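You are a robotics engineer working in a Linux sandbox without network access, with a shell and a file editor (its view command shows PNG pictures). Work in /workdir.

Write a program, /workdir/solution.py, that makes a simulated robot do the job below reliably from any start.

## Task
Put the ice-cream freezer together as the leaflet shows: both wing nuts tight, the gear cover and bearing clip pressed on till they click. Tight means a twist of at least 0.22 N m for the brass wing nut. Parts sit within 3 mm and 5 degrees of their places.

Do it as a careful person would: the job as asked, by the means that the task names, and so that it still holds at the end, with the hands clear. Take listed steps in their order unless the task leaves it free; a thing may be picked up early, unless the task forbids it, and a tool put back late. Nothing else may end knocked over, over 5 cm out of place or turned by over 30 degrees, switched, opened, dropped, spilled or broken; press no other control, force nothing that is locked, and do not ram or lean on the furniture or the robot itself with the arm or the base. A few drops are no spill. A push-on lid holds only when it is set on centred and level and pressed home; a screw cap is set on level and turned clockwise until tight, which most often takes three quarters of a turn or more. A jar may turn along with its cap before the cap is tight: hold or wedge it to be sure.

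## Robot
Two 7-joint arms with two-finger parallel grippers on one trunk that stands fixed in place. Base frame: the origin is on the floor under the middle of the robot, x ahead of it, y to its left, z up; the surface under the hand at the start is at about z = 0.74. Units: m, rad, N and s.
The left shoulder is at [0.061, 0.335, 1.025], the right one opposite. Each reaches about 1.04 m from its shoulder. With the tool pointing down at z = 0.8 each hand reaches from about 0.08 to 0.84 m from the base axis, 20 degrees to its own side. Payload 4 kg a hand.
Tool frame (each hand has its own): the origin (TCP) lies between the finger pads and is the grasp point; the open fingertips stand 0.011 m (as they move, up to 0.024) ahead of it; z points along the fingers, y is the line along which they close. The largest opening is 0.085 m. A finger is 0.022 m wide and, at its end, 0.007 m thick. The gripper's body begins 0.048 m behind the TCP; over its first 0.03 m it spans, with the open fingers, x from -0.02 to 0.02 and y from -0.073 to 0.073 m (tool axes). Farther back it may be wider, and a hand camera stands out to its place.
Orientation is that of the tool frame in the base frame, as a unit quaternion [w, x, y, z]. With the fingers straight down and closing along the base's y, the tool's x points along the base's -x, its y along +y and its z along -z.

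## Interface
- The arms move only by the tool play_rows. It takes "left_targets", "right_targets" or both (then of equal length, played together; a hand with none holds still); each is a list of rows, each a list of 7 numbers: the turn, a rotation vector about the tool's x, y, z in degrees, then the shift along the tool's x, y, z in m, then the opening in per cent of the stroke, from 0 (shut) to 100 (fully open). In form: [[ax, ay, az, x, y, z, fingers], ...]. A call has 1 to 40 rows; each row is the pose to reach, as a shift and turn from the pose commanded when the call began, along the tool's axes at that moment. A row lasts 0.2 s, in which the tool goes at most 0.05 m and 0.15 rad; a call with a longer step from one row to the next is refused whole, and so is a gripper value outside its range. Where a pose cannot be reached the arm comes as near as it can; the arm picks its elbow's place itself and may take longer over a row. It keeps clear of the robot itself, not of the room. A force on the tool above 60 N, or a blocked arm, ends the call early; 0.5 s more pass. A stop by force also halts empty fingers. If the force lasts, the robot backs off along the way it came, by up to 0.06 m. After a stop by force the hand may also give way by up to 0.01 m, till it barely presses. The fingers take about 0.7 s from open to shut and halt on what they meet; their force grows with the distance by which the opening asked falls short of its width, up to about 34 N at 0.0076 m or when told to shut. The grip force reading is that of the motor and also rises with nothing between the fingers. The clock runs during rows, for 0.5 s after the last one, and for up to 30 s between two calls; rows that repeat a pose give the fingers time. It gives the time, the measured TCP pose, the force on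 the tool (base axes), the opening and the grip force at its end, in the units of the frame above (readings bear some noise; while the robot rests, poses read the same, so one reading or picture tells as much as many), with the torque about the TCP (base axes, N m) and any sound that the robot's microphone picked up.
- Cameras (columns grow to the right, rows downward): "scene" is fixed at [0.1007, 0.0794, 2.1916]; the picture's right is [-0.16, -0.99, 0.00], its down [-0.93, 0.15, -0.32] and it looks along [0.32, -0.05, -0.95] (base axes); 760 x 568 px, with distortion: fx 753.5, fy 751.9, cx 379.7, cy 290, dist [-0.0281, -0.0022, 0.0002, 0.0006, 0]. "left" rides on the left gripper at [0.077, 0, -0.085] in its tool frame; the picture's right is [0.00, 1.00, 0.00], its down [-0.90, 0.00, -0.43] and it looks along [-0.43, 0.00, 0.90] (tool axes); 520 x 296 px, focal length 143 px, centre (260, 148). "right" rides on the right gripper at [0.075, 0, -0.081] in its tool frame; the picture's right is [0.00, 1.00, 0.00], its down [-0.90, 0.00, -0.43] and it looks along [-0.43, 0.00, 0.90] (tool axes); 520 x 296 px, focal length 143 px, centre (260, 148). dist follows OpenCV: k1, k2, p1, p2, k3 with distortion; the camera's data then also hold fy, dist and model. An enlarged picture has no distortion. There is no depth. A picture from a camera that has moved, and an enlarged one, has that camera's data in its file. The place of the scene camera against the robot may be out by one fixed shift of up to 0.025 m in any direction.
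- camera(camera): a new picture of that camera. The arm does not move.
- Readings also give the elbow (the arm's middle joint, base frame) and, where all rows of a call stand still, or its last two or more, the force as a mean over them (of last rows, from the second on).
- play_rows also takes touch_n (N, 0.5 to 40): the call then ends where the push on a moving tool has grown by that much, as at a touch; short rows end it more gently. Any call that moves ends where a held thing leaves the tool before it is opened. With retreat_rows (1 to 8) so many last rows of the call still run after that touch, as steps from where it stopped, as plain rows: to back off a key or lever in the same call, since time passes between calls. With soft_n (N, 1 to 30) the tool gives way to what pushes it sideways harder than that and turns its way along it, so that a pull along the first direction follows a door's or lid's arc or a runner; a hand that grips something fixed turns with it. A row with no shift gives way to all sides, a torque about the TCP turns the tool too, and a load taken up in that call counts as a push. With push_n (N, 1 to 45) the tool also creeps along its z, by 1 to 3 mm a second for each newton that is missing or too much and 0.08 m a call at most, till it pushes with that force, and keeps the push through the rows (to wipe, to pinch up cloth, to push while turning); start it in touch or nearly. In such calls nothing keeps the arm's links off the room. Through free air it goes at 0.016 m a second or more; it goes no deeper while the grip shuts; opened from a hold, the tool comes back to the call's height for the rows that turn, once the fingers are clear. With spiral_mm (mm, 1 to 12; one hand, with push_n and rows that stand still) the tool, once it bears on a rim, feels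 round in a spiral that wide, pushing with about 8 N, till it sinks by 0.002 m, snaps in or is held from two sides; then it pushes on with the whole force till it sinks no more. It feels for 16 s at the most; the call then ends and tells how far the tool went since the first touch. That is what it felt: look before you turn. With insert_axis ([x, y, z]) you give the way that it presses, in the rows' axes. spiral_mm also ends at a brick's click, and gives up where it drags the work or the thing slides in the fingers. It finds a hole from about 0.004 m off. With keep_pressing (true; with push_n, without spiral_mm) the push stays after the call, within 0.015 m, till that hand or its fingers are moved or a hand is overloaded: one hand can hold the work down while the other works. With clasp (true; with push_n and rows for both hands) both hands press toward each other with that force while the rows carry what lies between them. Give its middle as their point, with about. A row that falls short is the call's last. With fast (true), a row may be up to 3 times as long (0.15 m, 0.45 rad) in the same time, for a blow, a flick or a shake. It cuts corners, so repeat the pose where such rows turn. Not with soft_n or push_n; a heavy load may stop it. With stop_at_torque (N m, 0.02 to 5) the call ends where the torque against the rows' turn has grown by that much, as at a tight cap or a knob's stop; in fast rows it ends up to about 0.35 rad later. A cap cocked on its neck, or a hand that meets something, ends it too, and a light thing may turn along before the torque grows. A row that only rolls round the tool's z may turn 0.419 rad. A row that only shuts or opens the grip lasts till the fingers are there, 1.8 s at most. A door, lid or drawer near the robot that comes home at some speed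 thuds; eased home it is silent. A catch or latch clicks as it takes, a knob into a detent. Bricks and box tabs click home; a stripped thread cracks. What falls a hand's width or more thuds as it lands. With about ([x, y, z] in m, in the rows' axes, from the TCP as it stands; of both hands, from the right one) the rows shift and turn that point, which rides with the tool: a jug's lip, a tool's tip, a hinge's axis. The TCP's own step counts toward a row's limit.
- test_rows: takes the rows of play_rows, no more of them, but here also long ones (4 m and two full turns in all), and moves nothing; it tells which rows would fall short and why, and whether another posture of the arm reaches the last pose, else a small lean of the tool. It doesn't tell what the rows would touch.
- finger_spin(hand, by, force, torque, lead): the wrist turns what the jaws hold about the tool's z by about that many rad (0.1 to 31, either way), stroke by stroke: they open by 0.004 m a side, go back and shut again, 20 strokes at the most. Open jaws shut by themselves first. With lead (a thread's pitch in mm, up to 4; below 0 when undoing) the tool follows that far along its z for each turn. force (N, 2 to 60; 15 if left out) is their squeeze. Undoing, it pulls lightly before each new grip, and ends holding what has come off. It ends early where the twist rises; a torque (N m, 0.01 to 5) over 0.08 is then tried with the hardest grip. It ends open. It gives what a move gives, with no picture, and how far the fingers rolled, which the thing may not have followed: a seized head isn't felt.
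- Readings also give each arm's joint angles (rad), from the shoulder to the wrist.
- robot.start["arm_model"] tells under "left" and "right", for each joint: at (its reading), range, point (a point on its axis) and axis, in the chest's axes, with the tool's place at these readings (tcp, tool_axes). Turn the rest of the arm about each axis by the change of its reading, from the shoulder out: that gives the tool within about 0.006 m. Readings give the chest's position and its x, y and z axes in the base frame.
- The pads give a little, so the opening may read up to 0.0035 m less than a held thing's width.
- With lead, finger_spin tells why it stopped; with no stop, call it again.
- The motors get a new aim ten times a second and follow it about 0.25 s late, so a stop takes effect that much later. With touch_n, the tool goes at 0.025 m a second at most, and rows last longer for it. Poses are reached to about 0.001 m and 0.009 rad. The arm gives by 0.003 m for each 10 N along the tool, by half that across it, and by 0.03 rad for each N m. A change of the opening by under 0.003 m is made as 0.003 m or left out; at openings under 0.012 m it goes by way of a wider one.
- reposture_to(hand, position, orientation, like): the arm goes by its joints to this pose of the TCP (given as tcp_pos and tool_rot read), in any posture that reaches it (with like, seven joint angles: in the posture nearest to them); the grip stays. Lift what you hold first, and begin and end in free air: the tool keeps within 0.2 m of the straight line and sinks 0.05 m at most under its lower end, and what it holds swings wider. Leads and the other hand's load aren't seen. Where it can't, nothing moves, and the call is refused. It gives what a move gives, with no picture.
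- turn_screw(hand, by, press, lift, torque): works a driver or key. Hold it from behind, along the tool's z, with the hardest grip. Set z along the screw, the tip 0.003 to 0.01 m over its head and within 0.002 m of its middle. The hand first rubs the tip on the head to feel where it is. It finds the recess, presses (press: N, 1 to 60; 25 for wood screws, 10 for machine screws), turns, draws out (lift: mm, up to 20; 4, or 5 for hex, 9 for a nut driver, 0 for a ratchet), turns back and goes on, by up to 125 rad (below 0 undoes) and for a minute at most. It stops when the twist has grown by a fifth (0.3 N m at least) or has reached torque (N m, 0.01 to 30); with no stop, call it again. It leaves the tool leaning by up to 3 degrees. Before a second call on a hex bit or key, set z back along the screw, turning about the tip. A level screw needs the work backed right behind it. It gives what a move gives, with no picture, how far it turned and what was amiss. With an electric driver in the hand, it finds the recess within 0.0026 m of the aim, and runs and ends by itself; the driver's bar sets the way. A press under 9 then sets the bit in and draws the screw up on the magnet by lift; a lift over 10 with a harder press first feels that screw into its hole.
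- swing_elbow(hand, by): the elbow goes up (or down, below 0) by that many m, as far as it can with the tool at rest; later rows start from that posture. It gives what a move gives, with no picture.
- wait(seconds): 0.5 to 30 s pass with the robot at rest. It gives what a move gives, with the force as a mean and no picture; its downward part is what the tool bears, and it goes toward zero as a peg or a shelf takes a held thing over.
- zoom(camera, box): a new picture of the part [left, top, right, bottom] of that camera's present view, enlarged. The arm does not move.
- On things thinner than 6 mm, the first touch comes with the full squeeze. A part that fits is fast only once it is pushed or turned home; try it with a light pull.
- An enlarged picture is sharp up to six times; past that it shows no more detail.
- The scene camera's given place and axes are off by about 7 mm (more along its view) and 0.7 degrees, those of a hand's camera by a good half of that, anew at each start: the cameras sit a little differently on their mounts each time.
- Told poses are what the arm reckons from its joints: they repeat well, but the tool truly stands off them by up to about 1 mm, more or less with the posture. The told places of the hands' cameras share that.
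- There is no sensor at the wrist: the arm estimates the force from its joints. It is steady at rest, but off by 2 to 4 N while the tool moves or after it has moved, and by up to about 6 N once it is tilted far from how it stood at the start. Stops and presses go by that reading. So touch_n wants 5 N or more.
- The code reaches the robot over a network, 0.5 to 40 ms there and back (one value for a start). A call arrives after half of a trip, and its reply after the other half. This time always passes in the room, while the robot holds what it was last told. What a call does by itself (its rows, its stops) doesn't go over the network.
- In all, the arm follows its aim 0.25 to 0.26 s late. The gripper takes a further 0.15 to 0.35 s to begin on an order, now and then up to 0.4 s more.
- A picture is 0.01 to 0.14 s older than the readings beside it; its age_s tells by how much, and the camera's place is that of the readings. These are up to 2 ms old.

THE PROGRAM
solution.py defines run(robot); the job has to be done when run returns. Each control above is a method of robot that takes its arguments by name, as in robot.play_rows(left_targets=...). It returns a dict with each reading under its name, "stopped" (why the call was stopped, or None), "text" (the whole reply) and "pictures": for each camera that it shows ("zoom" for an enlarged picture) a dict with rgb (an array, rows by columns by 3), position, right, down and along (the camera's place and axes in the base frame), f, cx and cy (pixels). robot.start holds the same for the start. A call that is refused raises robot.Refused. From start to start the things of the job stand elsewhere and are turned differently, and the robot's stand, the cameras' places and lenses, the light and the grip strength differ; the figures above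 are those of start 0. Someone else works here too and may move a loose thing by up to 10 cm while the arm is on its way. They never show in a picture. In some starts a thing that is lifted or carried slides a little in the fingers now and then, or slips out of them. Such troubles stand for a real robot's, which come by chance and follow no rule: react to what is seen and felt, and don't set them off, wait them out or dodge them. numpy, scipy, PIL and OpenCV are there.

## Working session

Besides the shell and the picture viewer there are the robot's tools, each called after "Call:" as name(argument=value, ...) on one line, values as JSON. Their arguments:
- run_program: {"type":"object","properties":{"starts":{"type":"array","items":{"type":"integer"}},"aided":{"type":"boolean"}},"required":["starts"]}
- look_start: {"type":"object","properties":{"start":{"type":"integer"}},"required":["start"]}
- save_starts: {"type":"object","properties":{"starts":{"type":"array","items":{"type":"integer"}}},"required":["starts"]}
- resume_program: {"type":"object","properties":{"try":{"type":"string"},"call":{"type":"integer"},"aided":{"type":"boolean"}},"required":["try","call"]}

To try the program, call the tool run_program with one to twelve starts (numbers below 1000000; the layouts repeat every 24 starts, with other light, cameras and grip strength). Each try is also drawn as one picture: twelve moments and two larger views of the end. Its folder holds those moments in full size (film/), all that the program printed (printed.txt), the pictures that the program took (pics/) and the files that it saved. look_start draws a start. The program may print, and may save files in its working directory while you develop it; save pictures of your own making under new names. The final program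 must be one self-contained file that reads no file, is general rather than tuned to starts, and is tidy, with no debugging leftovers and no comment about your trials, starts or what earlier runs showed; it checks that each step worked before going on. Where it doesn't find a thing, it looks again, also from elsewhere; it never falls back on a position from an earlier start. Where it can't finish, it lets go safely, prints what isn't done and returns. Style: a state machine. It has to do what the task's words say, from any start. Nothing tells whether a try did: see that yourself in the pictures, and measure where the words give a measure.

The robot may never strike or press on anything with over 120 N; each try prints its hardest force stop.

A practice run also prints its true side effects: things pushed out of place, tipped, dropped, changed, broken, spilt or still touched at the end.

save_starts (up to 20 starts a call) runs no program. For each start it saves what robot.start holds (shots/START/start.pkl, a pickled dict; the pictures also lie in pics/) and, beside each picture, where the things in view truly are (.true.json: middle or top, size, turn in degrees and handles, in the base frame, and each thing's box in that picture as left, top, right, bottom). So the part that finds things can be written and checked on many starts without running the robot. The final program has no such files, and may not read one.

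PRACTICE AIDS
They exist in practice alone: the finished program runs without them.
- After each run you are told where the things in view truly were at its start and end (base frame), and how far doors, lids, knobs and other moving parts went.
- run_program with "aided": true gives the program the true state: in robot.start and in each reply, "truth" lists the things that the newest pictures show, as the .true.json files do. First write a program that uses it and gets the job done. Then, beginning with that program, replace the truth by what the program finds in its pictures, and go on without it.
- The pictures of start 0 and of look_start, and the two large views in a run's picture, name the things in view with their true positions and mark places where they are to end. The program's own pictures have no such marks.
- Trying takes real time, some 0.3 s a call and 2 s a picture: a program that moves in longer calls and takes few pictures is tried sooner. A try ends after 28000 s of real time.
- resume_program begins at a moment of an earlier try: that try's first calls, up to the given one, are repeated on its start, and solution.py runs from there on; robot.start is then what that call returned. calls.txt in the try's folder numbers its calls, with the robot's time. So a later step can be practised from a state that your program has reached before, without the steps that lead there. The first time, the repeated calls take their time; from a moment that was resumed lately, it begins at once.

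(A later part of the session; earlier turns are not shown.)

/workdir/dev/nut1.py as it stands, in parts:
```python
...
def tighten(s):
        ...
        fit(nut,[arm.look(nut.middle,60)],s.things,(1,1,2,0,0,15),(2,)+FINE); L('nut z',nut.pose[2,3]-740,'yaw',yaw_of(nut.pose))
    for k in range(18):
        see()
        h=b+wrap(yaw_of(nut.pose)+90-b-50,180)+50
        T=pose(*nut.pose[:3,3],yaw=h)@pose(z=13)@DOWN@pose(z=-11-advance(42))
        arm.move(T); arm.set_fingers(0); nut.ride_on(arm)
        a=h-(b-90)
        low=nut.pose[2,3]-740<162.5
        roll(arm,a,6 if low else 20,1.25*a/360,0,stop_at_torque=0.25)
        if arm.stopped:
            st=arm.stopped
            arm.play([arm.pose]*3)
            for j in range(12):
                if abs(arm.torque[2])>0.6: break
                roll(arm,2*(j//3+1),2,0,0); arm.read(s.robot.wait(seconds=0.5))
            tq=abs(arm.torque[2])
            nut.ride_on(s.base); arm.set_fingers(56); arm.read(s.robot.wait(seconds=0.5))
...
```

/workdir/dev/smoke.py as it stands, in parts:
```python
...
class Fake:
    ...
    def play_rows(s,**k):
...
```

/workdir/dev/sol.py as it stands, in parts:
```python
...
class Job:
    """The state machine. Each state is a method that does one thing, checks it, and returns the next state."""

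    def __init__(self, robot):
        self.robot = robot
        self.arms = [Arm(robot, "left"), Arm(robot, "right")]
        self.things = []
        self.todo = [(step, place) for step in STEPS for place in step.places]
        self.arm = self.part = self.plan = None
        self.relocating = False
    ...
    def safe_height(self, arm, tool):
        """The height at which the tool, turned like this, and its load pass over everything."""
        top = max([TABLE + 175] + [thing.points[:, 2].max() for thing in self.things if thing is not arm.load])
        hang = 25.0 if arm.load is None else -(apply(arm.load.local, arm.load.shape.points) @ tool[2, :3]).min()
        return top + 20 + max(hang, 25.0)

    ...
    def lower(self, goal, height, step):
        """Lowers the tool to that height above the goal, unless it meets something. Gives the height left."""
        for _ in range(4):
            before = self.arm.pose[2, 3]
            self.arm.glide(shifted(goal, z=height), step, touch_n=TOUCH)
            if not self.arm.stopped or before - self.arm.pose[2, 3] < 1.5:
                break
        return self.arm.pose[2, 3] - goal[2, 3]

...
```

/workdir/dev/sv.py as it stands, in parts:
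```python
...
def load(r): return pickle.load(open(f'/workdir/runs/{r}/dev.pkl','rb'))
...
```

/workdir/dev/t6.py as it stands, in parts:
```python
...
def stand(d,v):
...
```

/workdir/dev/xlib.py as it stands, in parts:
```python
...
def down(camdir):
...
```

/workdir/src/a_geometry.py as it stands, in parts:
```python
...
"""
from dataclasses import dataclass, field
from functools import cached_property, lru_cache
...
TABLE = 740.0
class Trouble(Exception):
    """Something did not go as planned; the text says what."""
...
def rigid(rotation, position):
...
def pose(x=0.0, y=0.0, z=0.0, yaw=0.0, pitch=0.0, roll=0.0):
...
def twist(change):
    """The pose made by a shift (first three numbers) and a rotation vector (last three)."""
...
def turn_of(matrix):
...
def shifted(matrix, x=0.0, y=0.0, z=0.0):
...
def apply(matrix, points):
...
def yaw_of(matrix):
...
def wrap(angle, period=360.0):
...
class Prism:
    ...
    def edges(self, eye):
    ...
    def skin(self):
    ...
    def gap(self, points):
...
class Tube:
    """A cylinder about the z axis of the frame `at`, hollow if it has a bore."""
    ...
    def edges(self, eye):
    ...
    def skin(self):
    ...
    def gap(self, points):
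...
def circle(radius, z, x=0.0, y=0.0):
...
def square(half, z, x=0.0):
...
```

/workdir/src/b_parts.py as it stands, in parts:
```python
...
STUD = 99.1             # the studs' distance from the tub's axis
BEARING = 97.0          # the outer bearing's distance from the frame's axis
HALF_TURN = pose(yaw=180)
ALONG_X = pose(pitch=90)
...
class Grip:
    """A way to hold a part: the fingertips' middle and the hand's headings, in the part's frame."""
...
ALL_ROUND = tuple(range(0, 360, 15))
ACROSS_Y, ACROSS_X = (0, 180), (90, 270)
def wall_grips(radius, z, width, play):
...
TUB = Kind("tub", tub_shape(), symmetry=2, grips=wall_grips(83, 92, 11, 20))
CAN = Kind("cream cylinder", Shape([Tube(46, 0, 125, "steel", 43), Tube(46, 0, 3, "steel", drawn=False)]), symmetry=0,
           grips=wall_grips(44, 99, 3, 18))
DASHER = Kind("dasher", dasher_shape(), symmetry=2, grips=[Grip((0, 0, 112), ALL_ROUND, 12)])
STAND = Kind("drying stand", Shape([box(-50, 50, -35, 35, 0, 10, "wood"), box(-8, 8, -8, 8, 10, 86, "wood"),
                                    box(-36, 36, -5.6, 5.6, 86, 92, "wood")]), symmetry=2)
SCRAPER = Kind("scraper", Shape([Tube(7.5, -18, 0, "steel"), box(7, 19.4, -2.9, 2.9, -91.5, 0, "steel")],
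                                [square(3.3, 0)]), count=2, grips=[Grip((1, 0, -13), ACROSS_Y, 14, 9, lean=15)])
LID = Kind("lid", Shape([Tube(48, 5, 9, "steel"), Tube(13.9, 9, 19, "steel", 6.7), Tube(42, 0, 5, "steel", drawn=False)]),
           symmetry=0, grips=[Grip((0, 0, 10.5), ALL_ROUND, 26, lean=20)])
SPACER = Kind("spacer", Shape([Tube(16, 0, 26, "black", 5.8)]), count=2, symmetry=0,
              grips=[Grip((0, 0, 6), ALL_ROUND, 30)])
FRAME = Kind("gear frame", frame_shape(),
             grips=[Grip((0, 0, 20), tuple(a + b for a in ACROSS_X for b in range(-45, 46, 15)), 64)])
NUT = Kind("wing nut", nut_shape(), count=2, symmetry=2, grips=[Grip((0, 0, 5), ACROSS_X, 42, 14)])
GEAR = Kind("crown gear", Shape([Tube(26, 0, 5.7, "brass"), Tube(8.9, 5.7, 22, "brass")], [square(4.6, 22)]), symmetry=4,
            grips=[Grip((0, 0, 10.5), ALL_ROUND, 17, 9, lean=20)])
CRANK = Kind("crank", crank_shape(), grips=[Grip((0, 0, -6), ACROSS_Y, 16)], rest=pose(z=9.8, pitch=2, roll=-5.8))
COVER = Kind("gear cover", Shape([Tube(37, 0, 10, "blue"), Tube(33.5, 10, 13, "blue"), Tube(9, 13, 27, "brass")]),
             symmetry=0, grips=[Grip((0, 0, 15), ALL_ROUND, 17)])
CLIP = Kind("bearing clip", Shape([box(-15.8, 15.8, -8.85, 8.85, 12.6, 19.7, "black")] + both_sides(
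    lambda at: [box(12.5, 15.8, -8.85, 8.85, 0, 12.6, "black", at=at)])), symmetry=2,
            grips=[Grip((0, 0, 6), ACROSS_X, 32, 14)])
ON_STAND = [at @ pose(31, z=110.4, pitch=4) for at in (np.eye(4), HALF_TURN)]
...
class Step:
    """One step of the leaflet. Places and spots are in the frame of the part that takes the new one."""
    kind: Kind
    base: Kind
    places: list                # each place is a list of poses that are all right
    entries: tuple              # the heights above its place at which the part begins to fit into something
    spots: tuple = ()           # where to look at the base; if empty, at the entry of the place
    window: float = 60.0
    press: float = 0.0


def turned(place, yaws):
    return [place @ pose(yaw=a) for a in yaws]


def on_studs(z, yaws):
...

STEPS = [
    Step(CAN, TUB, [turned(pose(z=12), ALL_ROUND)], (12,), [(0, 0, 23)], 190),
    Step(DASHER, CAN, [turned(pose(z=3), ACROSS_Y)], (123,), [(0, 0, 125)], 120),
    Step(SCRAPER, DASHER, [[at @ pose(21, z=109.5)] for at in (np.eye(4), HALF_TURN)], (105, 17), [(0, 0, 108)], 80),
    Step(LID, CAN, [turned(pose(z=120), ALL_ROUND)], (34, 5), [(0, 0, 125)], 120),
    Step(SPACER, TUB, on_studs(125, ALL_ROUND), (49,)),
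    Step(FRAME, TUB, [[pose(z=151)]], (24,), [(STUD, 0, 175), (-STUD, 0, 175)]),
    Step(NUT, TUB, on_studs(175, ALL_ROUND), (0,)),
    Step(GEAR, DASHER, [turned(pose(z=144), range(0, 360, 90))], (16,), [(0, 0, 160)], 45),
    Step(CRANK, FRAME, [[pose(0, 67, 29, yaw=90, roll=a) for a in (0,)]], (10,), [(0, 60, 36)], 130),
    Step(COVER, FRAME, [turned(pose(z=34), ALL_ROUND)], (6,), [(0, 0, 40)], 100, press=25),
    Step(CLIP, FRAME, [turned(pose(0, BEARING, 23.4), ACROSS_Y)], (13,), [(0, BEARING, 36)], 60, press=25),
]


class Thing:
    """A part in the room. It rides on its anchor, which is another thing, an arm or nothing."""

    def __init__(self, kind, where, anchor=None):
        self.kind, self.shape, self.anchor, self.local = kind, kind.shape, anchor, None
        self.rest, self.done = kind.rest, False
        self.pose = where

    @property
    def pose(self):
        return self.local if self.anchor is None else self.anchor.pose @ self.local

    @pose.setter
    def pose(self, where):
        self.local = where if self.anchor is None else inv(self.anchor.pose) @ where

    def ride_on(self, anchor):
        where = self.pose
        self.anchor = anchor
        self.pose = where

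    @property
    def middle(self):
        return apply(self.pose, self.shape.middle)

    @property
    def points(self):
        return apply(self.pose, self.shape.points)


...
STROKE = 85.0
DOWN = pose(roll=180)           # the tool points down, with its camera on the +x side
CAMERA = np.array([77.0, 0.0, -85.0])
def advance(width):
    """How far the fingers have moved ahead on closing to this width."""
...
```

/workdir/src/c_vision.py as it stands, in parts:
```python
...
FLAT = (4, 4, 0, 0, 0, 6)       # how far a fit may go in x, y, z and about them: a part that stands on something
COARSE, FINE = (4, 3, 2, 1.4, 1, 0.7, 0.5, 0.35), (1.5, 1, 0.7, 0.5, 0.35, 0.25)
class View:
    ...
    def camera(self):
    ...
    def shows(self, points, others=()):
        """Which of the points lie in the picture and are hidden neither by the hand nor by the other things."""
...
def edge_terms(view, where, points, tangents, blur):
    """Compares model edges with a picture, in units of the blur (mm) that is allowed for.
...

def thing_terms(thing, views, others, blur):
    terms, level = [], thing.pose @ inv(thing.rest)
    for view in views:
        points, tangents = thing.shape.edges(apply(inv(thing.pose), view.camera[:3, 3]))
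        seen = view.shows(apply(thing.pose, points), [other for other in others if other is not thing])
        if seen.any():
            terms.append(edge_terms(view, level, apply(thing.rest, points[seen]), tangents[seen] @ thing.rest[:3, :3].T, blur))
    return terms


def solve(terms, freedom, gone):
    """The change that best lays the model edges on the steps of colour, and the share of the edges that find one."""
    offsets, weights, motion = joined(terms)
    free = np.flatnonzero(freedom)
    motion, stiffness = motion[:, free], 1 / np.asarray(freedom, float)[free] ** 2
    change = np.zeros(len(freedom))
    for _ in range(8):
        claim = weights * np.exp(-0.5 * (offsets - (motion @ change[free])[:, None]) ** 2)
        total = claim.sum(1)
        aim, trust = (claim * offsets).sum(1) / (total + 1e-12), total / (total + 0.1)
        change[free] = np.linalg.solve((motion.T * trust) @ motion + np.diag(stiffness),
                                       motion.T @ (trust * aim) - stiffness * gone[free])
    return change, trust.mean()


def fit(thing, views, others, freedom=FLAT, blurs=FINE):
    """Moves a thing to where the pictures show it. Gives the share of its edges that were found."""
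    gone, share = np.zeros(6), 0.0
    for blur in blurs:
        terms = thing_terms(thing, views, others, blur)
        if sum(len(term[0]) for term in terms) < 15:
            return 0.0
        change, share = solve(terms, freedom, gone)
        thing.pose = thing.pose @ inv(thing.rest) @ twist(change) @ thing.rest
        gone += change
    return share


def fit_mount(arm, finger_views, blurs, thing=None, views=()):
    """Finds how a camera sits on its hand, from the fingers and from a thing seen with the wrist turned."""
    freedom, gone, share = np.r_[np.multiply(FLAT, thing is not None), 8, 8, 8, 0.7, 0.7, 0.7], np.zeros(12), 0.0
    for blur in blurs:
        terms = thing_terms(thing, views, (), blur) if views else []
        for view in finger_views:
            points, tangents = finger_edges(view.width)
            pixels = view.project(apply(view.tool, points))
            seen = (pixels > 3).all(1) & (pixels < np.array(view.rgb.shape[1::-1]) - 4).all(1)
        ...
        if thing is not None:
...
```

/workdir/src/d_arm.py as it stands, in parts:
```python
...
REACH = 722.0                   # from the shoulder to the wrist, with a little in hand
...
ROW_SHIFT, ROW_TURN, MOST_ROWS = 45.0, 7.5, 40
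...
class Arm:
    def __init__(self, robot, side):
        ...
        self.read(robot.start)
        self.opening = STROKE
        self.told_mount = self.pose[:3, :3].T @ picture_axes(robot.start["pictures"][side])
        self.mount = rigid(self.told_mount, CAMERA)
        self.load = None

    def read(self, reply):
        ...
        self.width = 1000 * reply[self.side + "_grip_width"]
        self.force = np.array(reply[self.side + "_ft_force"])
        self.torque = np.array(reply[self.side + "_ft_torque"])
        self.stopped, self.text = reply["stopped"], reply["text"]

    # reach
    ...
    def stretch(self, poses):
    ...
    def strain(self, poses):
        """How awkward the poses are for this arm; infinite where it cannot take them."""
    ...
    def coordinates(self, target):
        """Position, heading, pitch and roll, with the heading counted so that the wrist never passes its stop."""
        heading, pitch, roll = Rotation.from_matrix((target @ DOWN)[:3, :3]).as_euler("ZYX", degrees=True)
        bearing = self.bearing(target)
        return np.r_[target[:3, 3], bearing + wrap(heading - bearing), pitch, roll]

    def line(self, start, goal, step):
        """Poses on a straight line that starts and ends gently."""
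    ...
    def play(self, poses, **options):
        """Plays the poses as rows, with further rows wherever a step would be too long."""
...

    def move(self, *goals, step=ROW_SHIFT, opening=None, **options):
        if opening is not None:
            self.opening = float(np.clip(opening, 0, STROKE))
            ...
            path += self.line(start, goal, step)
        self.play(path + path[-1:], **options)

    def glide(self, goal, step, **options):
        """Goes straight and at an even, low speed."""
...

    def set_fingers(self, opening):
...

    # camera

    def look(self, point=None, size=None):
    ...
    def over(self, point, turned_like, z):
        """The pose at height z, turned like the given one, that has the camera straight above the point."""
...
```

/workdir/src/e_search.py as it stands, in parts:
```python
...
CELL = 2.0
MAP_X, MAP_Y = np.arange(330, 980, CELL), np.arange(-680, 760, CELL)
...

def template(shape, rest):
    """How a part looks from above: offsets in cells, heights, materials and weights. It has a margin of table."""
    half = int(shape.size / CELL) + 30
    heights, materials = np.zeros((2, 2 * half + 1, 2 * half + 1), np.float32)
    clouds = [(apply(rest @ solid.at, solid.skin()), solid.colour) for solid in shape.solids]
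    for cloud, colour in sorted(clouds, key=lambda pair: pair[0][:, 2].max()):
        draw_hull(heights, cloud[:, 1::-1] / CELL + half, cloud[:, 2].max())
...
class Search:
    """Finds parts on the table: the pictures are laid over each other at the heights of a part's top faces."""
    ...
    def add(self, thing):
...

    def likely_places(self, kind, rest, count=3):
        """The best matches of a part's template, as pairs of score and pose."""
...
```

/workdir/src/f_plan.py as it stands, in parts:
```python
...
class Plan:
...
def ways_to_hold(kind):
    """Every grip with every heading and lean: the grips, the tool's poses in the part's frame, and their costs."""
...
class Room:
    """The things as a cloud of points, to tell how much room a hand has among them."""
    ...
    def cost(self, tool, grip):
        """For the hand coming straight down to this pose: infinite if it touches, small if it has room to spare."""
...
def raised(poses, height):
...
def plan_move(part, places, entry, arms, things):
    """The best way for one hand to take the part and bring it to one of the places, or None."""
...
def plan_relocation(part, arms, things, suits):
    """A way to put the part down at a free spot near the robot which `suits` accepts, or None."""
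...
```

```bash
cd /workdir && python - <<'E'
import re
def sub(f,a,b,n=1):
    s=open(f).read(); assert a in s,(f,a); open(f,'w').write(s.replace(a,b) if n==0 else s.replace(a,b,n))
# ---- parts
f='src/b_parts.py'
sub(f,'''[square(3.3, 0)]), count=2, grips=[Grip((1, 0, -13), ACROSS_Y, 14, 9, lean=15)])''',
'''[square(3.3, 0)]), count=2,
               grips=[Grip((1, 0, -13), ACROSS_Y, 14, 9, lean=25)]
               + [Grip(tuple(apply(pose(yaw=a), (-4, 0, -13))), (a, a + 180), 14, 9, 25, abs(a) / 10) for a in (-25, -12, 12, 25)])''')
sub(f,'''Tube(48, 5, 9, "steel"), Tube(13.9, 9, 19, "steel", 6.7), Tube(42, 0, 5, "steel", drawn=False)]),
           symmetry=0, grips=[Grip((0, 0, 10.5), ALL_ROUND, 26, lean=20)])''','''Tube(48, 6, 10, "steel"), Tube(13.9, 10, 20, "steel", 6.7), Tube(42, 0, 6, "steel", drawn=False)]),
           symmetry=0, grips=[Grip((0, 0, 11.5), ALL_ROUND, 27, lean=20)])''')
sub(f,'grips=[Grip((0, 0, 6), ALL_ROUND, 30)])','grips=[Grip((0, 0, 6), ALL_ROUND, 31)])')
sub(f,'for b in range(-45, 46, 15)), 64)])','for b in range(-45, 46, 15)), 65)])')
sub(f,'grips=wall_grips(44, 99, 3, 18))','grips=wall_grips(44, 99, 4, 17))')
s=open(f).read()
a=s.index('    window: float = 60.0'); b=s.index('def turned(')
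s=s[:a]+'''    window: float = 60.0
    rests: tuple = (np.eye(4),)     # how the part may settle once it is let go, from its place
    click: float = 0.0          # how much deeper it sits once it has been pressed home


'''+s[b:]
a=s.index('STEPS = ['); b=s.index('class Thing:')
s=s[:a]+'''STEPS = [
    Step(CAN, TUB, [turned(pose(z=12), ALL_ROUND)], (12,), [(0, 0, 23)], 190),
    Step(DASHER, CAN, [turned(pose(z=4), ACROSS_Y)], (122,), [(0, 0, 125)], 120),
    Step(SCRAPER, DASHER, [[at @ pose(21, z=109.7)] for at in (np.eye(4), HALF_TURN)], (105, 17), [(0, 0, 108)], 80),
    Step(LID, CAN, [turned(pose(z=119), ALL_ROUND)], (35, 6), [(0, 0, 125)], 120),
    Step(SPACER, TUB, on_studs(125, ALL_ROUND), (50, 33)),
    Step(FRAME, TUB, [[pose(z=151)]], (24, 7), [(STUD, 0, 175), (-STUD, 0, 175)], rests=(np.eye(4), pose(z=2.7, roll=-10))),
    Step(NUT, TUB, on_studs(NUT_ON, ALL_ROUND), (8,)),
    Step(GEAR, DASHER, [turned(pose(z=143), range(0, 360, 90))], (17,), [(0, 0, 160)], 45),
    Step(CRANK, FRAME, [[pose(0, 67, 29, yaw=90)]], (10,), [(0, 60, 36)], 130, rests=(pose(roll=90),)),
    Step(COVER, FRAME, [turned(pose(z=37), ALL_ROUND)], (6,), [(0, 0, 40)], 100, click=3),
    Step(CLIP, FRAME, [turned(pose(0, BEARING, 26.4), ACROSS_Y)], (10,), [(0, BEARING, 36)], 60, click=3),
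]


'''+s[b:]
s=s.replace("HALF_TURN = pose(yaw=180)","NUT_ON, NUT_HOME = 167.0, 159.3     # a nut's height where it meets the thread, and where it bears on the frame\nPITCH = 1.25\nHALF_TURN = pose(yaw=180)")
open(f,'w').write(s)
# ---- vision
f='src/c_vision.py'
s=open(f).read()
a=s.index('def thing_terms'); b=s.index('def solve')
s=s[:a]+'''def thing_terms(thing, views, others, blur, inside=np.eye(4)):
    """The edge terms of a thing, for changes in a frame in which the thing has the pose `inside`."""
    terms, frame = [], thing.pose @ inv(inside)
    for view in views:
        points, tangents = thing.shape.edges(apply(inv(thing.pose), view.camera[:3, 3]))
        seen = view.shows(apply(thing.pose, points), [other for other in others if other is not thing])
        if seen.any():
            terms.append(edge_terms(view, frame, apply(inside, points[seen]), tangents[seen] @ inside[:3, :3].T, blur))
    return terms


'''+s[b:]
a=s.index('def fit(thing'); b=s.index('def fit_mount')
s=s[:a]+'''def fit(thing, views, others, freedom=FLAT, blurs=FINE, about=None):
    """Moves a thing to where the pictures show it. Gives the share of its edges that were found.

    The freedom is counted in the frame `about`, or else in the level frame on which the thing rests.
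    """
    gone, share, inside = np.zeros(6), 0.0, thing.rest if about is None else inv(about) @ thing.pose
    for blur in blurs:
        terms = thing_terms(thing, views, others, blur, inside)
        if sum(len(term[0]) for term in terms) < 15:
            return 0.0
        change, share = solve(terms, freedom, gone)
        thing.pose = thing.pose @ inv(inside) @ twist(change) @ inside
        gone += change
    return share


def best_fit(thing, guesses, *how):
    """Fits a thing from each of the poses and keeps the best. Gives its share and the pose it began at."""
    results = []
    for guess in guesses:
        thing.pose = guess
        results.append((fit(thing, *how), guess, thing.pose))
    share, guess, thing.pose = max(results, key=lambda result: result[0])
    return share, guess


'''+s[b:]
open(f,'w').write(s)
# ---- search
f='src/e_search.py'
s=open(f).read()
s=s.replace('''def template(shape, rest):
    """How a part looks from above: offsets in cells, heights, materials and weights. It has a margin of table."""
    half = int(shape.size / CELL) + 30
''','''def template(things, level):
    """How things look from above, with a margin of table: offsets in cells, heights, materials and weights."""
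    half = 110
''').replace('''    clouds = [(apply(rest @ solid.at, solid.skin()), solid.colour) for solid in shape.solids]
''','''    clouds = [(apply(inv(level) @ thing.pose @ solid.at, solid.skin()), solid.colour)
              for thing in things for solid in thing.shape.solids]
''')
a=s.index('    def likely_places'); 
s=s[:a]+'''    def likely_places(self, thing, riders, count=3):
        """The best matches for a thing and what rides on it, as pairs of score and pose."""
        cells, heights, materials, weights = template([thing, *riders], thing.pose @ inv(thing.rest))
        layers = {key: self.layer(*key) for key in set(zip(heights, materials))}
        symmetry = 1 if any(rider.kind is FRAME for rider in riders) else thing.symmetry
        yaws = np.arange(0, 360 / symmetry, np.clip(300 / thing.shape.size, 4, 15)) if symmetry else [0]
        half, scores = int(norm(cells, axis=1).max()) + 1, []
        for yaw in yaws:
            spots = np.round(cells @ pose(yaw=yaw)[:2, :2].T).astype(int) + half
            inner = outer = 0
            for (height, material), layer in layers.items():
                chosen = (heights == height) & (materials == material)
                kernel = np.zeros((2 * half + 1, 2 * half + 1), np.float32)
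                np.add.at(kernel, tuple(spots[chosen].T), 2 * weights[chosen])
                match = cv2.filter2D(layer, -1, kernel, borderType=cv2.BORDER_CONSTANT)
                inner, outer = (inner + match, outer) if material else (inner, outer + match)
            scores.append(inner * outer)
        best, turn, places = np.max(scores, axis=0), np.argmax(scores, axis=0), []
        for _ in range(count):
            i, j = np.unravel_index(best.argmax(), best.shape)
            places.append((best[i, j], pose(MAP_X[i], MAP_Y[j], TABLE, yaw=yaws[turn[i, j]]) @ thing.rest))
            cv2.circle(best, (int(j), int(i)), 10, 0, -1)
        return places

    def refit(self, thing, riders=()):
        """Fits a thing to the three pictures that show it best."""
        others = [*self.known, *riders]
        seeing = [view for view in self.views
                  if view.shows(thing.points[::20], [other for other in self.known if other is not thing]).mean() > 0.5]
        seeing.sort(key=lambda view: norm(view.camera[:2, 3] - thing.middle[:2]))
        return fit(thing, seeing[:3], others, FLAT, COARSE[1:-1])

    def locate(self, thing, riders=()):
        """Moves the thing to its best match on the table. Tells whether that is good enough to go by."""
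        matches = []
        for score, where in self.likely_places(thing, riders):
            thing.pose = where
            share = self.refit(thing, riders)
            matches.append((share * np.sqrt(score), share, thing.pose))
        merit, share, thing.pose = max(matches, key=lambda match: match[0])
        return merit > 0.34 and share > 0.43
'''
open(f,'w').write(s)
sub('src/b_parts.py','''    @property
    def middle(self):
        return apply(self.pose, self.shape.middle)
''','''    @property
    def symmetry(self):
        return self.kind.symmetry

    @property
    def middle(self):
        return apply(self.pose, self.shape.middle)
''')
# ---- arm
f='src/d_arm.py'
sub(f,'''        self.opening = STROKE
        self.told_mount''','''        self.first_joints = self.joints
        self.opening = STROKE
        self.told_mount''')
sub(f,'''        self.force = np.array(reply[self.side + "_ft_force"])
        self.torque = np.array(reply[self.side + "_ft_torque"])
        self.stopped, self.text = reply["stopped"], reply["text"]
''','''        self.torque = reply[self.side + "_ft_torque"][2]
        self.joints = list(reply[self.side + "_joint angles"])
        self.stopped, self.heard = reply["stopped"], str(reply.get("heard") or "")
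''')
sub(f,'''        bearing = self.bearing(target)
        return np.r_[target[:3, 3], bearing + wrap(heading - bearing), pitch, roll]
''','''        middle = self.bearing(target) + (np.degrees(self.joints[6]) if target is self.pose else 0)
        return np.r_[target[:3, 3], middle + wrap(heading - middle), pitch, roll]
''')
sub(f,'''        self.play(path + path[-1:], **options)
''','''        self.play(path + path[-1:])
        if self.stopped:
            raise Trouble(f"the {self.side} arm was stopped: {self.stopped}")
        miss = inv(path[-1]) @ self.pose
        if norm(miss[:3, 3]) > 6 or norm(turn_of(miss)) > 3:
            self.cramped = True
            raise Trouble(f"the {self.side} arm could not reach its goal")
''')
sub(f,'def move(self, *goals, step=ROW_SHIFT, opening=None, **options):\n','def move(self, *goals, step=ROW_SHIFT, opening=None):\n        """Goes through free air, and checks that it has arrived."""\n')
sub(f,'        self.load = None\n','        self.load, self.cramped = None, False\n')
sub(f,'''    # camera
''','''    def push(self, force, rows=3, **options):
        """Presses straight down."""
        self.play([self.pose] * rows, push_n=force, insert_axis=list(map(float, -self.pose[2, :3])), **options)

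    def roll(self, angle, per_row, advance_by=0.0, **options):
        """Turns the tool about its own axis; with the tool pointing down, clockwise."""
        count = int(abs(angle) / per_row - 1e-6) + 1
        rows = [[0, 0, float(angle * share), 0, 0, float(advance_by * share / 1000), 100 * self.opening / STROKE]
                for share in np.arange(1, count + 1) / count]
        self.read(self.robot.play_rows(**{self.side + "_targets": rows}, **options))

    def unwind(self, target):
        """Goes to the pose by its joints, in a posture like the one it began in."""
        x, y, z, w = Rotation.from_matrix(target[:3, :3]).as_quat()
        self.cramped = False
        self.read(self.robot.reposture_to(hand=self.side, position=list(map(float, target[:3, 3] / 1000)),
                                          orientation=list(map(float, (w, x, y, z))), like=self.first_joints[:6] + [0.0]))

    # camera
''')
# ---- plan
f='src/f_plan.py'
s=open(f).read()
s+='''

def nut_pose(tub_pose, x):
    """The upright tool over the nut on the stud at x, with its camera facing away from the robot."""
    return pose(*apply(tub_pose, (x, 0, NUT_ON + 60))) @ DOWN


def studs_in_reach(tub_pose, arms, spare):
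    return all(min(arm.stretch(nut_pose(tub_pose, x)) for arm in arms) < REACH - spare for x in (STUD, -STUD))


def plan_shift(tub, arms, things):
    """The smallest slide and turn of the tub that lets the hands stand upright over both studs, or None."""
    others = [thing for thing in things if not thing.done]
    cloud, room = np.concatenate([thing.points for thing in others]), Room(things, [tub])
    cloud = cloud[norm(cloud[:, :2] - tub.pose[:2, 3], axis=1) < 260]
    grips, holds, costs = ways_to_hold(TUB)
    shifts = []
    for change in product(range(0, -121, -15), range(-60, 61, 15), range(-90, 91, 15)):
        goal = slid(tub.pose, change)
        if studs_in_reach(goal, arms, 12):
            clip = min(arm.stretch(nut_pose(goal @ pose(yaw=90), BEARING)) for arm in arms)
            shifts.append((np.hypot(*change[:2]) / 25 + abs(change[2]) / 30 + max(clip - 700, 0) / 25, change))
    for _, change in sorted(shifts):
        path = np.array([slid(tub.pose, np.multiply(change, share)) for share in np.linspace(0, 1, 9)])
        gaps = [tub.shape.gap(apply(inv(where), cloud)).min(initial=99) for where in path]
        if min(gaps) < min(10, gaps[0]):
            continue
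        totals = np.array([3 * costs + arm.strain(raised(path[None] @ holds[:, None], 30)).max(1) for arm in arms])
        for index in np.argsort(totals, axis=None)[:20]:
            arm, way = np.unravel_index(index, totals.shape)
            loose = Room(others, [])
            if totals[arm, way] + room.cost(tub.pose @ holds[way], grips[way]) + max(
                    loose.cost(where @ holds[way], grips[way]) for where in path[2::2]) < np.inf:
                return Plan(arms[arm], grips[way], holds[way], path[-1])
    return None


def slid(where, change):
    return shifted(where, *change[:2]) @ pose(yaw=change[2])
'''
open(f,'w').write(s)
E
cat > src/g_job.py <<'E'


# ----------------------------------------------------------------------------------------------------------- the job

TOUCH = 7.0                             # N: the push that counts as a touch
SEEN = 0.38                             # the share of its edges that a thing must show in a close picture
IN_HAND = (4, 0.5, 4, 1, 8, 2)          # how a part can slide between the fingers, in the tool frame
TIGHT = 0.32                            # N m: what a nut must be measured to bear
MOST_TROUBLES = 6                       # in one step


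class Job:
    """The state machine. Each state is a method that does one thing, checks it, and returns the next state."""

    def __init__(self, robot):
        self.robot = robot
        self.arms = [Arm(robot, "left"), Arm(robot, "right")]
        self.things = []
        self.todo = [(step, places) for step in STEPS for places in step.places]
        self.finger_views = {}
        self.calibrated = False
        self.arm, self.part, self.plan = self.arms[0], None, None
        self.place = None           # where the part goes, in its base's frame; None if it is only moved aside
        self.origin = self.held = self.held_as_seen = None
        self.troubles = self.surveys = self.attempts = 0

    def run(self):
        state = self.wake
        while state:
            try:
                state = state()
            except (Trouble, self.robot.Refused) as trouble:
                print(f"Trouble: {trouble}")
                self.troubles += 1
                state = self.recover if self.troubles <= MOST_TROUBLES else self.give_up

    # what the states share

    def find(self, kind):
        for thing in self.things:
            if thing.kind is kind:
                return thing
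        raise Trouble(f"the {kind.name} was not found")

    def loose(self, kind):
        return [thing for thing in self.things if thing.kind is kind and not thing.done]

    @property
    def step(self):
        return self.todo[0][0]

    @property
    def base(self):
        return self.find(self.step.base)

    def safe_height(self, arm, tool):
        """The height at which the tool, turned like this, and its load pass over everything."""
        top = max([TABLE + 175] + [thing.points[:, 2].max() for thing in self.things if thing is not arm.load])
        hang = 25.0 if arm.load is None else -(apply(arm.load.local, arm.load.shape.points) @ tool[2, :3]).min()
        return top + 20 + max(hang, 25.0)

    def travel(self, arm, goal, opening=None):
        """Goes to the goal with the other arm out of the way."""
        for other in self.arms:
            if other is not arm:
                self.park(other)
        self.arm = arm
        self.go(arm, goal, opening)

    def go(self, arm, goal, opening=None):
        """Goes up, across and down."""
        height = max(self.safe_height(arm, arm.pose), self.safe_height(arm, goal))
        corners = [shifted(end, z=height - end[2, 3]) for end in (arm.pose, goal) if end[2, 3] < height - 1]
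        arm.move(*corners, goal, opening=opening)
        self.check_hold(arm)

    @staticmethod
    def parking(arm):
        return pose(400, 450 * arm.sign, 1080) @ DOWN

    def park(self, arm):
        if norm(arm.pose - self.parking(arm)) > 10:
            self.go(arm, self.parking(arm))

    def holds(self, arm):
        return arm.load is not None and arm.width > max(self.plan.grip.width - 5, 1.5)

    def check_hold(self, arm):
        if arm.load is not None and not self.holds(arm):
            raise Trouble(f"the {arm.load.kind.name} has slipped out of the fingers")

    def look_down_on(self, arm, point, size, turned_like, higher=0.0):
        self.travel(arm, arm.over(point, turned_like, self.safe_height(arm, turned_like) + higher))
        return arm.look(point, size)

    def height(self, goal):
        return self.arm.pose[2, 3] - goal[2, 3]

    def lower(self, goal, height, step):
        """Lowers the tool to that height above the goal, unless it meets something. Gives the height left."""
        for _ in range(4):
            before = self.height(goal)
            self.arm.glide(shifted(goal, z=height), step, touch_n=TOUCH)
            self.check_hold(self.arm)
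            if not self.arm.stopped or before - self.height(goal) < 1.5:
                break
        return self.height(goal)

    def sink(self, seat, entries):
        """Lowers the held part to its seat, feeling round wherever it catches. Tells whether it got there."""
        for entry in (*entries, 0):
            for height, step in ((entry + 9, 5), (entry + 4, 2.5), (entry - 4, 1.5)):
                if self.height(seat) > height + 1 and self.lower(seat, height, step) > height + 1.5:
                    break
            if self.height(seat) > max(entry - 2.5, 1.8):
                self.arm.push(10, spiral_mm=4)
                self.check_hold(self.arm)
                if self.height(seat) > max(entry - 1.5, 1.8):
                    return False
        return self.height(seat) > -4

    def seen_in_hand(self, view):
        """Where the picture puts the held part, in the tool frame; None if it does not show it."""
        part, kept = self.part, self.part.local
        pads = self.arm.pose @ pose(z=advance(self.plan.grip.width) + 3)
        share = fit(part, [view], self.things, IN_HAND, COARSE[1:], pads)
        seen, part.local = part.local, kept
        return seen if share > 0.3 else None

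    def follow_slide(self):
        """Compares the held part with how it looked when it was taken, and takes account of any slide."""
        part = self.part
        seen = self.seen_in_hand(self.arm.look(part.middle, 2.2 * part.shape.size))
        if seen is not None and self.held_as_seen is not None:
            part.local = seen @ inv(self.held_as_seen) @ self.held
            if norm(apply(part.local, part.shape.points) - apply(self.held, part.shape.points), axis=1).max() < 1.2:
                part.local = self.held

    def let_go(self, anchor):
        arm, part, grip = self.arm, self.part, self.plan.grip
        part.ride_on(anchor)
        arm.load = None
        arm.set_fingers(grip.width + grip.play)
        arm.move(shifted(arm.pose, z=max(30.0, part.points[:, 2].max() + 40 - arm.pose[2, 3])), step=20)

    # finding things

    def wake(self):
        """Moves the hands aside and finds, from its own fingers, how each camera sits."""
        for arm in self.arms:
            self.park(arm)
        for arm in self.arms:
            arm.set_fingers(45)
            view, results = arm.look(apply(arm.pose, (0, 0, -3)), 60), []
            for offset in product((-6, 0, 6), repeat=3):
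                arm.mount = rigid(arm.told_mount, CAMERA + offset)
                results.append((fit_mount(arm, [view], (2.5, 1.5, 1, 0.6, 0.4, 0.25)), arm.mount))
            share, arm.mount = max(results, key=lambda result: result[0])
            if share < 0.5:
                raise Trouble(f"the {arm.side} camera does not show the fingers")
            self.finger_views[arm] = [view]
        return self.survey

    def survey(self):
        """Looks over the whole table, each time from other spots, and finds every part that is not yet in place."""
        dx, dy = ((0, 0), (50, -60), (-40, 60))[self.surveys % 3]
        self.surveys += 1
        views = []
        for arm in self.arms:
            for x, y in ((510, 450), (770, 450), (770, 270), (770, 90), (510, 90), (510, 270)):
                spot = np.array([x + dx, arm.sign * (y + dy), TABLE])
                self.travel(arm, arm.over(spot, pose(pitch=-20 if x > 600 else 0) @ DOWN, 1100), STROKE)
                views.append(arm.look(spot, 340))
        search = Search(views, [])
        self.find_tub(search)
        self.find_parts(search)
        return self.choose if self.calibrated else self.calibrate

    def find_tub(self, search):
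        built = [thing for thing in self.things if thing.done]
        if not built:
            tub = Thing(TUB, pose(z=TABLE))
            if not search.locate(tub):
                raise Trouble("the tub was not found")
            tub.pose = pose(*tub.pose[:3, 3], yaw=wrap(yaw_of(tub.pose) + 45, 180) - 45)
            tub.done, built = True, [tub]
            self.things.append(tub)
        elif search.refit(built[0], built[1:]) < 0.5:
            tub, yaw = built[0], yaw_of(built[0].pose)
            if not search.locate(tub, built[1:]):
                raise Trouble("the tub was not found again")
            tub.pose = pose(*tub.pose[:3, 3], yaw=yaw + wrap(yaw_of(tub.pose) - yaw, 180))
        for thing in built:
            search.add(thing)

    def find_parts(self, search):
        for kind in (CAN, STAND, SCRAPER, DASHER, FRAME, LID, CRANK, COVER, GEAR, SPACER, CLIP, NUT):
            if kind is SCRAPER:
                stands = [thing for thing in search.known if thing.kind is STAND]
                guesses = [Thing(kind, stand.pose @ at, stand) for stand in stands for at in ON_STAND]
            else:
                guesses = [thing for thing in self.loose(kind) if thing.anchor and thing.anchor.done]
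            for _ in range(kind.count - sum(thing.kind is kind for thing in search.known)):
                while guesses and search.refit(guesses[0]) < 0.43:
                    guesses.pop(0)
                if guesses:
                    search.add(guesses.pop(0))
                elif kind is not SCRAPER and search.locate(thing := Thing(kind, pose(z=TABLE) @ kind.rest)):
                    search.add(thing)
        self.things = search.known

    def calibrate(self):
        """Refines the cameras' mounts by looking at the tub with the wrist turned three ways."""
        tub = self.find(TUB)
        for arm in self.arms[::-1]:
            views, first = [], arm.mount
            for turn in (-120, 0, 120):
                self.travel(arm, pose(*tub.pose[:2, 3], 1010, yaw=arm.bearing(tub.pose @ DOWN) + turn) @ DOWN)
                views.append(arm.look(apply(tub.pose, (0, 0, 120)), 250))
            if fit_mount(arm, self.finger_views[arm], COARSE, tub, views) < 0.55:
                arm.mount = first
                raise Trouble("the tub is not where it was")
        self.calibrated = True
        return self.choose

    # deciding

    def choose(self):
        """Picks the next thing to move, and the way to hold it."""
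        if not self.todo:
            return self.inspect
        if self.step.kind is CAN and not studs_in_reach(self.base.pose, self.arms, 4):
            self.part, self.plan, self.place = self.base, plan_shift(self.base, self.arms, self.things), None
        elif not (self.step.kind is FRAME and self.choose_early()):
            self.choose_part()
        if self.plan is None:
            raise Trouble(f"there is no way to take the {self.part.kind.name}")
        self.attempts = 0
        return self.approach

    def choose_part(self):
        step, base = self.step, self.base
        parts, entries = self.loose(step.kind), [entry for entry in self.todo if entry[0] is step]
        if not parts:
            raise Trouble(f"the {step.kind.name} was not found")

        def direct(part, places):
            return plan_move(part, [base.pose @ place for place in places], step.entries[0], self.arms, self.things)

        plans = {(i, j): direct(part, entry[1]) for i, part in enumerate(parts) for j, entry in enumerate(entries)}
        costs = {pair: plan.cost if plan else 100 for pair, plan in plans.items()}
        i, j = min(plans, key=lambda pair: 1.01 * costs[pair] + costs.get((1 - pair[0], 1 - pair[1]), 0))
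        self.todo.insert(0, self.todo.pop(j))
        self.part, self.plan = parts[i], plans[i, j]
        self.place = inv(base.pose) @ self.plan.place if self.plan else None
        if self.plan is None and step.kind is not SCRAPER:
            self.plan = plan_relocation(self.part, self.arms, self.things, lambda: direct(self.part, entries[j][1]))

    def choose_early(self):
        """Picks a later part that would be hard to get at under the frame and the crank, to move it aside now."""
        frame = Thing(FRAME, self.base.pose @ self.todo[0][1][0])
        crank = Thing(CRANK, frame.pose @ STEPS[-3].places[0][0] @ STEPS[-3].rests[0])
        frame.done = crank.done = True
        later = [thing for thing in self.things if thing.kind not in (FRAME, CRANK)] + [frame, crank]
        for step in STEPS[-2:]:
            for part in self.loose(step.kind):
                def direct():
                    return plan_move(part, [frame.pose @ place for place in step.places[0]], step.entries[0], self.arms, later)
                if not direct() and (plan := plan_relocation(part, self.arms, self.things, direct)):
                    self.part, self.plan, self.place = part, plan, None
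                    return True
        return False

    # taking a part

    def approach(self):
        """Brings the hand over the part, and looks until two pictures agree on where it lies."""
        arm, part, grip = self.plan.arm, self.part, self.plan.grip
        rise = max(30.0, part.points[:, 2].max() + 40 - (part.pose @ self.plan.hold)[2, 3])
        self.travel(arm, shifted(part.pose @ self.plan.hold, z=rise), grip.width + grip.play)
        for look in range(4):
            before = part.pose
            turns = (0, -15, 15, -30, 30) if look == 0 and part.kind in (GEAR, NUT, CLIP) else (0,)
            share, _ = best_fit(part, [before @ inv(part.rest) @ pose(yaw=a) @ part.rest for a in turns],
                                [arm.look(part.middle, 2.4 * part.shape.size)], self.things, FLAT, COARSE)
            if share < SEEN:
                break
            if look and norm((part.pose - before)[:3, 3]) < 1:
                return self.grasp
            arm.move(shifted(part.pose @ self.plan.hold, z=rise - 6))
        raise Trouble(f"the {part.kind.name} is not where it was")

    def grasp(self):
        arm, part, grip = self.arm, self.part, self.plan.grip
        pick = part.pose @ self.plan.hold
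        if self.lower(pick, 8, 5) > 10 or self.lower(pick, 0, 3) > 2.5:
            raise Trouble(f"the fingers met something on their way down to the {part.kind.name}")
        arm.set_fingers(0)
        if abs(arm.width - grip.width) > 3.2:
            raise Trouble(f"the fingers did not close on the {part.kind.name}")
        if part.kind is TUB:
            return self.slide_tub
        view = arm.look(part.middle, 2.2 * part.shape.size)
        fit(part, [view], self.things)
        self.origin = part.pose, part.anchor
        part.ride_on(arm)
        arm.load, self.held = part, part.local
        self.held_as_seen = self.seen_in_hand(view)
        return self.lift

    def lift(self):
        arm, part = self.arm, self.part
        upright = arm.pose
        if part.kind is SCRAPER:
            upright = pose(*part.pose[:3, 3], yaw=yaw_of(part.pose)) @ inv(part.local)
        arm.move(shifted(upright, z=2), shifted(upright, z=25), step=10)
        self.check_hold(arm)
        return self.set_down if self.place is None else self.aim

    def slide_tub(self):
        """Eases the tub off the table by its wall, and slides it to where both studs are within reach."""
        arm, tub, grip = self.arm, self.part, self.plan.grip
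        hold = inv(tub.pose) @ arm.pose
        change = (*(self.plan.place - tub.pose)[:2, 3], wrap(yaw_of(self.plan.place) - yaw_of(tub.pose)))
        path = [slid(tub.pose, np.multiply(change, share)) @ hold for share in np.linspace(0, 1, 30)]
        arm.play([shifted(tool, z=5) for tool in path] + path[-1:] * 2)
        tub.pose = arm.pose @ inv(hold)
        tub.pose = pose(*tub.pose[:2, 3], TABLE, yaw=yaw_of(tub.pose))
        arm.set_fingers(grip.width + grip.play)
        top = apply(tub.pose, (0, 0, 120))
        if fit(tub, [self.look_down_on(arm, top, 280, arm.pose, 40)], self.things, (8, 8, 0, 0, 0, 8), (8, 6) + COARSE) < 0.5:
            raise Trouble("the tub is not where it was slid to")
        return self.choose

    # putting it down

    def aim(self):
        """Looks at what takes the part, from straight above."""
        arm, step, base = self.arm, self.step, self.base
        seat = base.pose @ self.place @ inv(self.part.local)
        views = [self.look_down_on(arm, apply(base.pose, spot), step.window, seat)
                 for spot in step.spots or [(*self.place[:2, 3], 175)]]
        if fit(base, views, self.things, (4, 4, 0, 0, 0, 4 if step.spots else 0), COARSE[2:]) < 0.3:
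            raise Trouble(f"the {base.kind.name} is not where it was")
        return self.insert

    def insert(self):
        arm, step, part = self.arm, self.step, self.part
        place = self.base.pose @ self.place
        self.travel(arm, shifted(place @ inv(part.local), z=step.entries[0] + 18))
        self.follow_slide()
        seat = place @ inv(part.local)
        arm.move(shifted(seat, z=step.entries[0] + 12))
        if self.sink(seat, step.entries):
            return self.press if step.click else self.release
        self.attempts += 1
        if self.attempts % 2 == 0:
            raise Trouble(f"the {part.kind.name} does not go in")
        arm.move(shifted(arm.pose, z=step.entries[0] + 12 - self.height(seat)), step=10)
        return self.aim

    def set_down(self):
        """Puts the part down on the table, at the planned spot."""
        self.lay(self.plan.place, None)
        return self.choose

    def put_back(self):
        self.lay(*self.origin)
        return self.survey

    def lay(self, where, anchor):
        arm, part = self.arm, self.part
        self.travel(arm, shifted(where @ inv(part.local), z=35))
        self.follow_slide()
        seat = where @ inv(part.local)
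        arm.move(shifted(seat, z=28))
        self.sink(seat, (17,) if anchor else ())
        part.pose = where
        self.let_go(anchor)

    def release(self):
        self.let_go(self.base)
        self.part.rest = np.eye(4)
        return self.run_down if self.step.kind is NUT else self.check

    def press(self):
        """Presses the part home, first in the grip and then with the fingertips, until it clicks."""
        arm, part = self.arm, self.part
        arm.push(20, 12)
        clicked = "click" in arm.heard
        self.let_go(self.base)
        top = apply(self.base.pose @ self.place, (0, 0, part.shape.points[:, 2].max()))
        tool = rigid(arm.pose[:3, :3], top) @ pose(z=-11 - advance(0))
        for force in (28, 36, 44):
            if not clicked:
                arm.move(shifted(tool, z=12), opening=0)
                self.lower(tool, -6, 1.5)
                clicked = "click" in arm.heard
            if not clicked:
                arm.push(force, 12)
                clicked = "click" in arm.heard
        arm.move(shifted(arm.pose, z=20))
        if not clicked:
            raise Trouble(f"the {part.kind.name} does not click home")
        self.place = self.place @ pose(z=-self.step.click)
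        return self.check

    # the wing nuts

    def see_nut(self):
        """Fits the nut on its stud. Gives its height in the tub's frame."""
        nut = self.part
        nut.pose = pose(*nut.pose[:3, 3], yaw=yaw_of(nut.pose))
        view = self.arm.look(nut.middle, 60)
        for turns in ((0,), range(0, 180, 20)):
            guesses = [pose(*nut.pose[:3, 3], yaw=yaw_of(nut.pose) + a) for a in turns]
            if best_fit(nut, guesses, [view], self.things, (1.5, 1.5, 1.5, 0, 0, 15), COARSE[2:])[0] > 0.55:
                return nut.pose[2, 3] - TABLE
            nut.pose = guesses[0]
        raise Trouble("the wing nut is not on its stud")

    def behind_wings(self, angle, opening):
        """Sets the fingers round the nut, that far behind its wings. Gives how far the wrist can turn from there."""
        arm, nut = self.arm, self.part
        bearing = arm.bearing(nut.pose @ DOWN)
        turn = wrap(yaw_of(nut.pose) + 90 + angle - bearing - 40, 180) + 40
        tool = pose(*nut.pose[:3, 3], yaw=bearing + turn) @ pose(z=12.5) @ DOWN @ pose(z=-11 - advance(opening))
        if norm((tool - arm.pose)[:3, 3]) > 8:
            self.travel(arm, shifted(tool, z=22), 56)
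            self.see_nut()
            tool[:3, 3] = nut.pose[:3, 3] + (0, 0, 23.5 + advance(opening))
            self.lower(tool, 0, 3)
        else:
            arm.roll(arm.coordinates(arm.pose)[3] - bearing - turn, 23)
            arm.glide(tool, 3)
        arm.set_fingers(opening)
        return turn + 110

    def run_down(self):
        """Sweeps the wings round with half-closed fingers, which ride over them once the nut bears."""
        nut = self.part
        self.arm = min(self.arms, key=lambda arm: arm.stretch(nut.pose @ DOWN) - 1000 * (
            arm is self.arm and arm.stretch(shifted(nut.pose, z=60) @ DOWN) < REACH))
        self.travel(self.arm, pose(*nut.pose[:3, 3], yaw=self.arm.bearing(nut.pose @ DOWN)) @ pose(z=58) @ DOWN, 56)
        arm, height = self.arm, self.see_nut()
        for _ in range(24):
            near = height < NUT_HOME + 1.8
            sweep = min(self.behind_wings(50, 38), 145 if near else 205)
            arm.roll(sweep, 8 if near else 23, PITCH * sweep / 360, **({"stop_at_torque": 0.45} if near else {}))
            expected = yaw_of(arm.pose) + 90 - 25
            arm.set_fingers(56)
            nut.pose = pose(*nut.pose[:2, 3], nut.pose[2, 3] - PITCH * sweep / 400, yaw=expected)
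            height = self.see_nut()
            if near and 8 < (yaw_of(nut.pose) - expected) % 180 < 135:
                return self.tighten
        raise Trouble("the wing nut does not run down its thread")

    def tighten(self):
        """Turns the nut on in small steps, and measures the twist by how it falls when the fingers let go."""
        arm = self.arm
        for _ in range(4):
            self.behind_wings(-18, 28) if False else self.behind_wings(-60 + 135, 28)
            arm.roll(20, 10)
            free = arm.torque
            for _ in range(12):
                arm.roll(3, 3)
                if arm.torque - free > TIGHT + 0.15:
                    break
            loaded = arm.torque
            arm.set_fingers(56)
            twist_borne = loaded - arm.torque
            self.see_nut()
            if twist_borne > TIGHT:
                self.place = inv(self.base.pose) @ pose(*apply(self.base.pose, (*self.place[:2, 3], NUT_HOME)),
                                                        yaw=yaw_of(self.part.pose))
                return self.check
        return self.run_down

    # checking

    def check(self):
        """Looks whether the part sits in its place. One that does not is taken up again."""
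        arm, part, step = self.arm, self.part, self.step
        place = self.base.pose @ self.place
        part.pose = place @ step.rests[0]
        size = 2.4 * part.shape.size
        self.travel(arm, shifted(arm.pose, z=max(0, self.safe_height(arm, arm.pose) - arm.pose[2, 3])), 60)
        views = [arm.look(part.middle, size), self.look_down_on(arm, part.middle, size, arm.pose, 10)]
        share, rest = best_fit(part, [place @ rest for rest in step.rests], views, self.things,
                               (2, 2, 2, 25 if step.kind is CRANK else 2, 2, 4), COARSE[2:])
        miss = inv(rest) @ part.pose
        if share < 0.25 or share > SEEN and norm(miss[:3, 3]) > 4.5:
            raise Trouble(f"the {part.kind.name} is not in its place")
        part.pose = place if step.kind is FRAME else pose(*part.pose[:2, 3], place[2, 3], yaw=yaw_of(part.pose)) @ step.rests[0]
        if step.kind is CAN:
            part.pose = pose(*part.pose[:3, 3], yaw=yaw_of(self.base.pose))
        part.done = True
        self.todo.pop(0)
        self.troubles = 0
        return self.choose

    def inspect(self):
        return self.finish

    def finish(self):
        for arm in self.arms:
            self.park(arm)
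        print("The freezer is put together.")

    # when something has gone wrong

    def recover(self):
        """Gets the hand clear, puts back what it still holds, and starts again from a fresh look."""
        arm = self.arm
        if not self.holds(arm):
            if arm.load is not None:
                arm.load.ride_on(None)
            arm.load = None
            if self.plan:
                arm.set_fingers(max(arm.width, self.plan.grip.width + self.plan.grip.play))
        rise = self.safe_height(arm, arm.pose) - arm.pose[2, 3]
        if rise > 0:
            arm.play(arm.line(arm.pose, shifted(arm.pose, z=rise), 20))
        for each in self.arms:
            if each.cramped:
                each.unwind(self.parking(each))
        if arm.load is not None:
            return self.put_back
        return self.survey if len(self.finger_views) == len(self.arms) else self.wake

    def give_up(self):
        """Lets go safely and says what is left undone."""
        with suppress(Trouble, self.robot.Refused):
            if self.holds(self.arm):
                self.lay(*self.origin)
        for arm in self.arms:
            with suppress(Trouble, self.robot.Refused):
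                if not self.holds(arm):
                    arm.load = None
                    arm.set_fingers(min(arm.width + 12, STROKE))
                    self.park(arm)
        print("Not done: " + ", ".join(step.kind.name for step, _ in self.todo))


def run(robot):
    Job(robot).run()
E
sed -i 's/^from dataclasses import/from contextlib import suppress\nfrom dataclasses import/' src/a_geometry.py
sed -i 's/            self.behind_wings(-18, 28) if False else self.behind_wings(-60 + 135, 28)/            self.behind_wings(BEHIND, 28)/' src/g_job.py; ./build.sh
```

```text
(no output)
```

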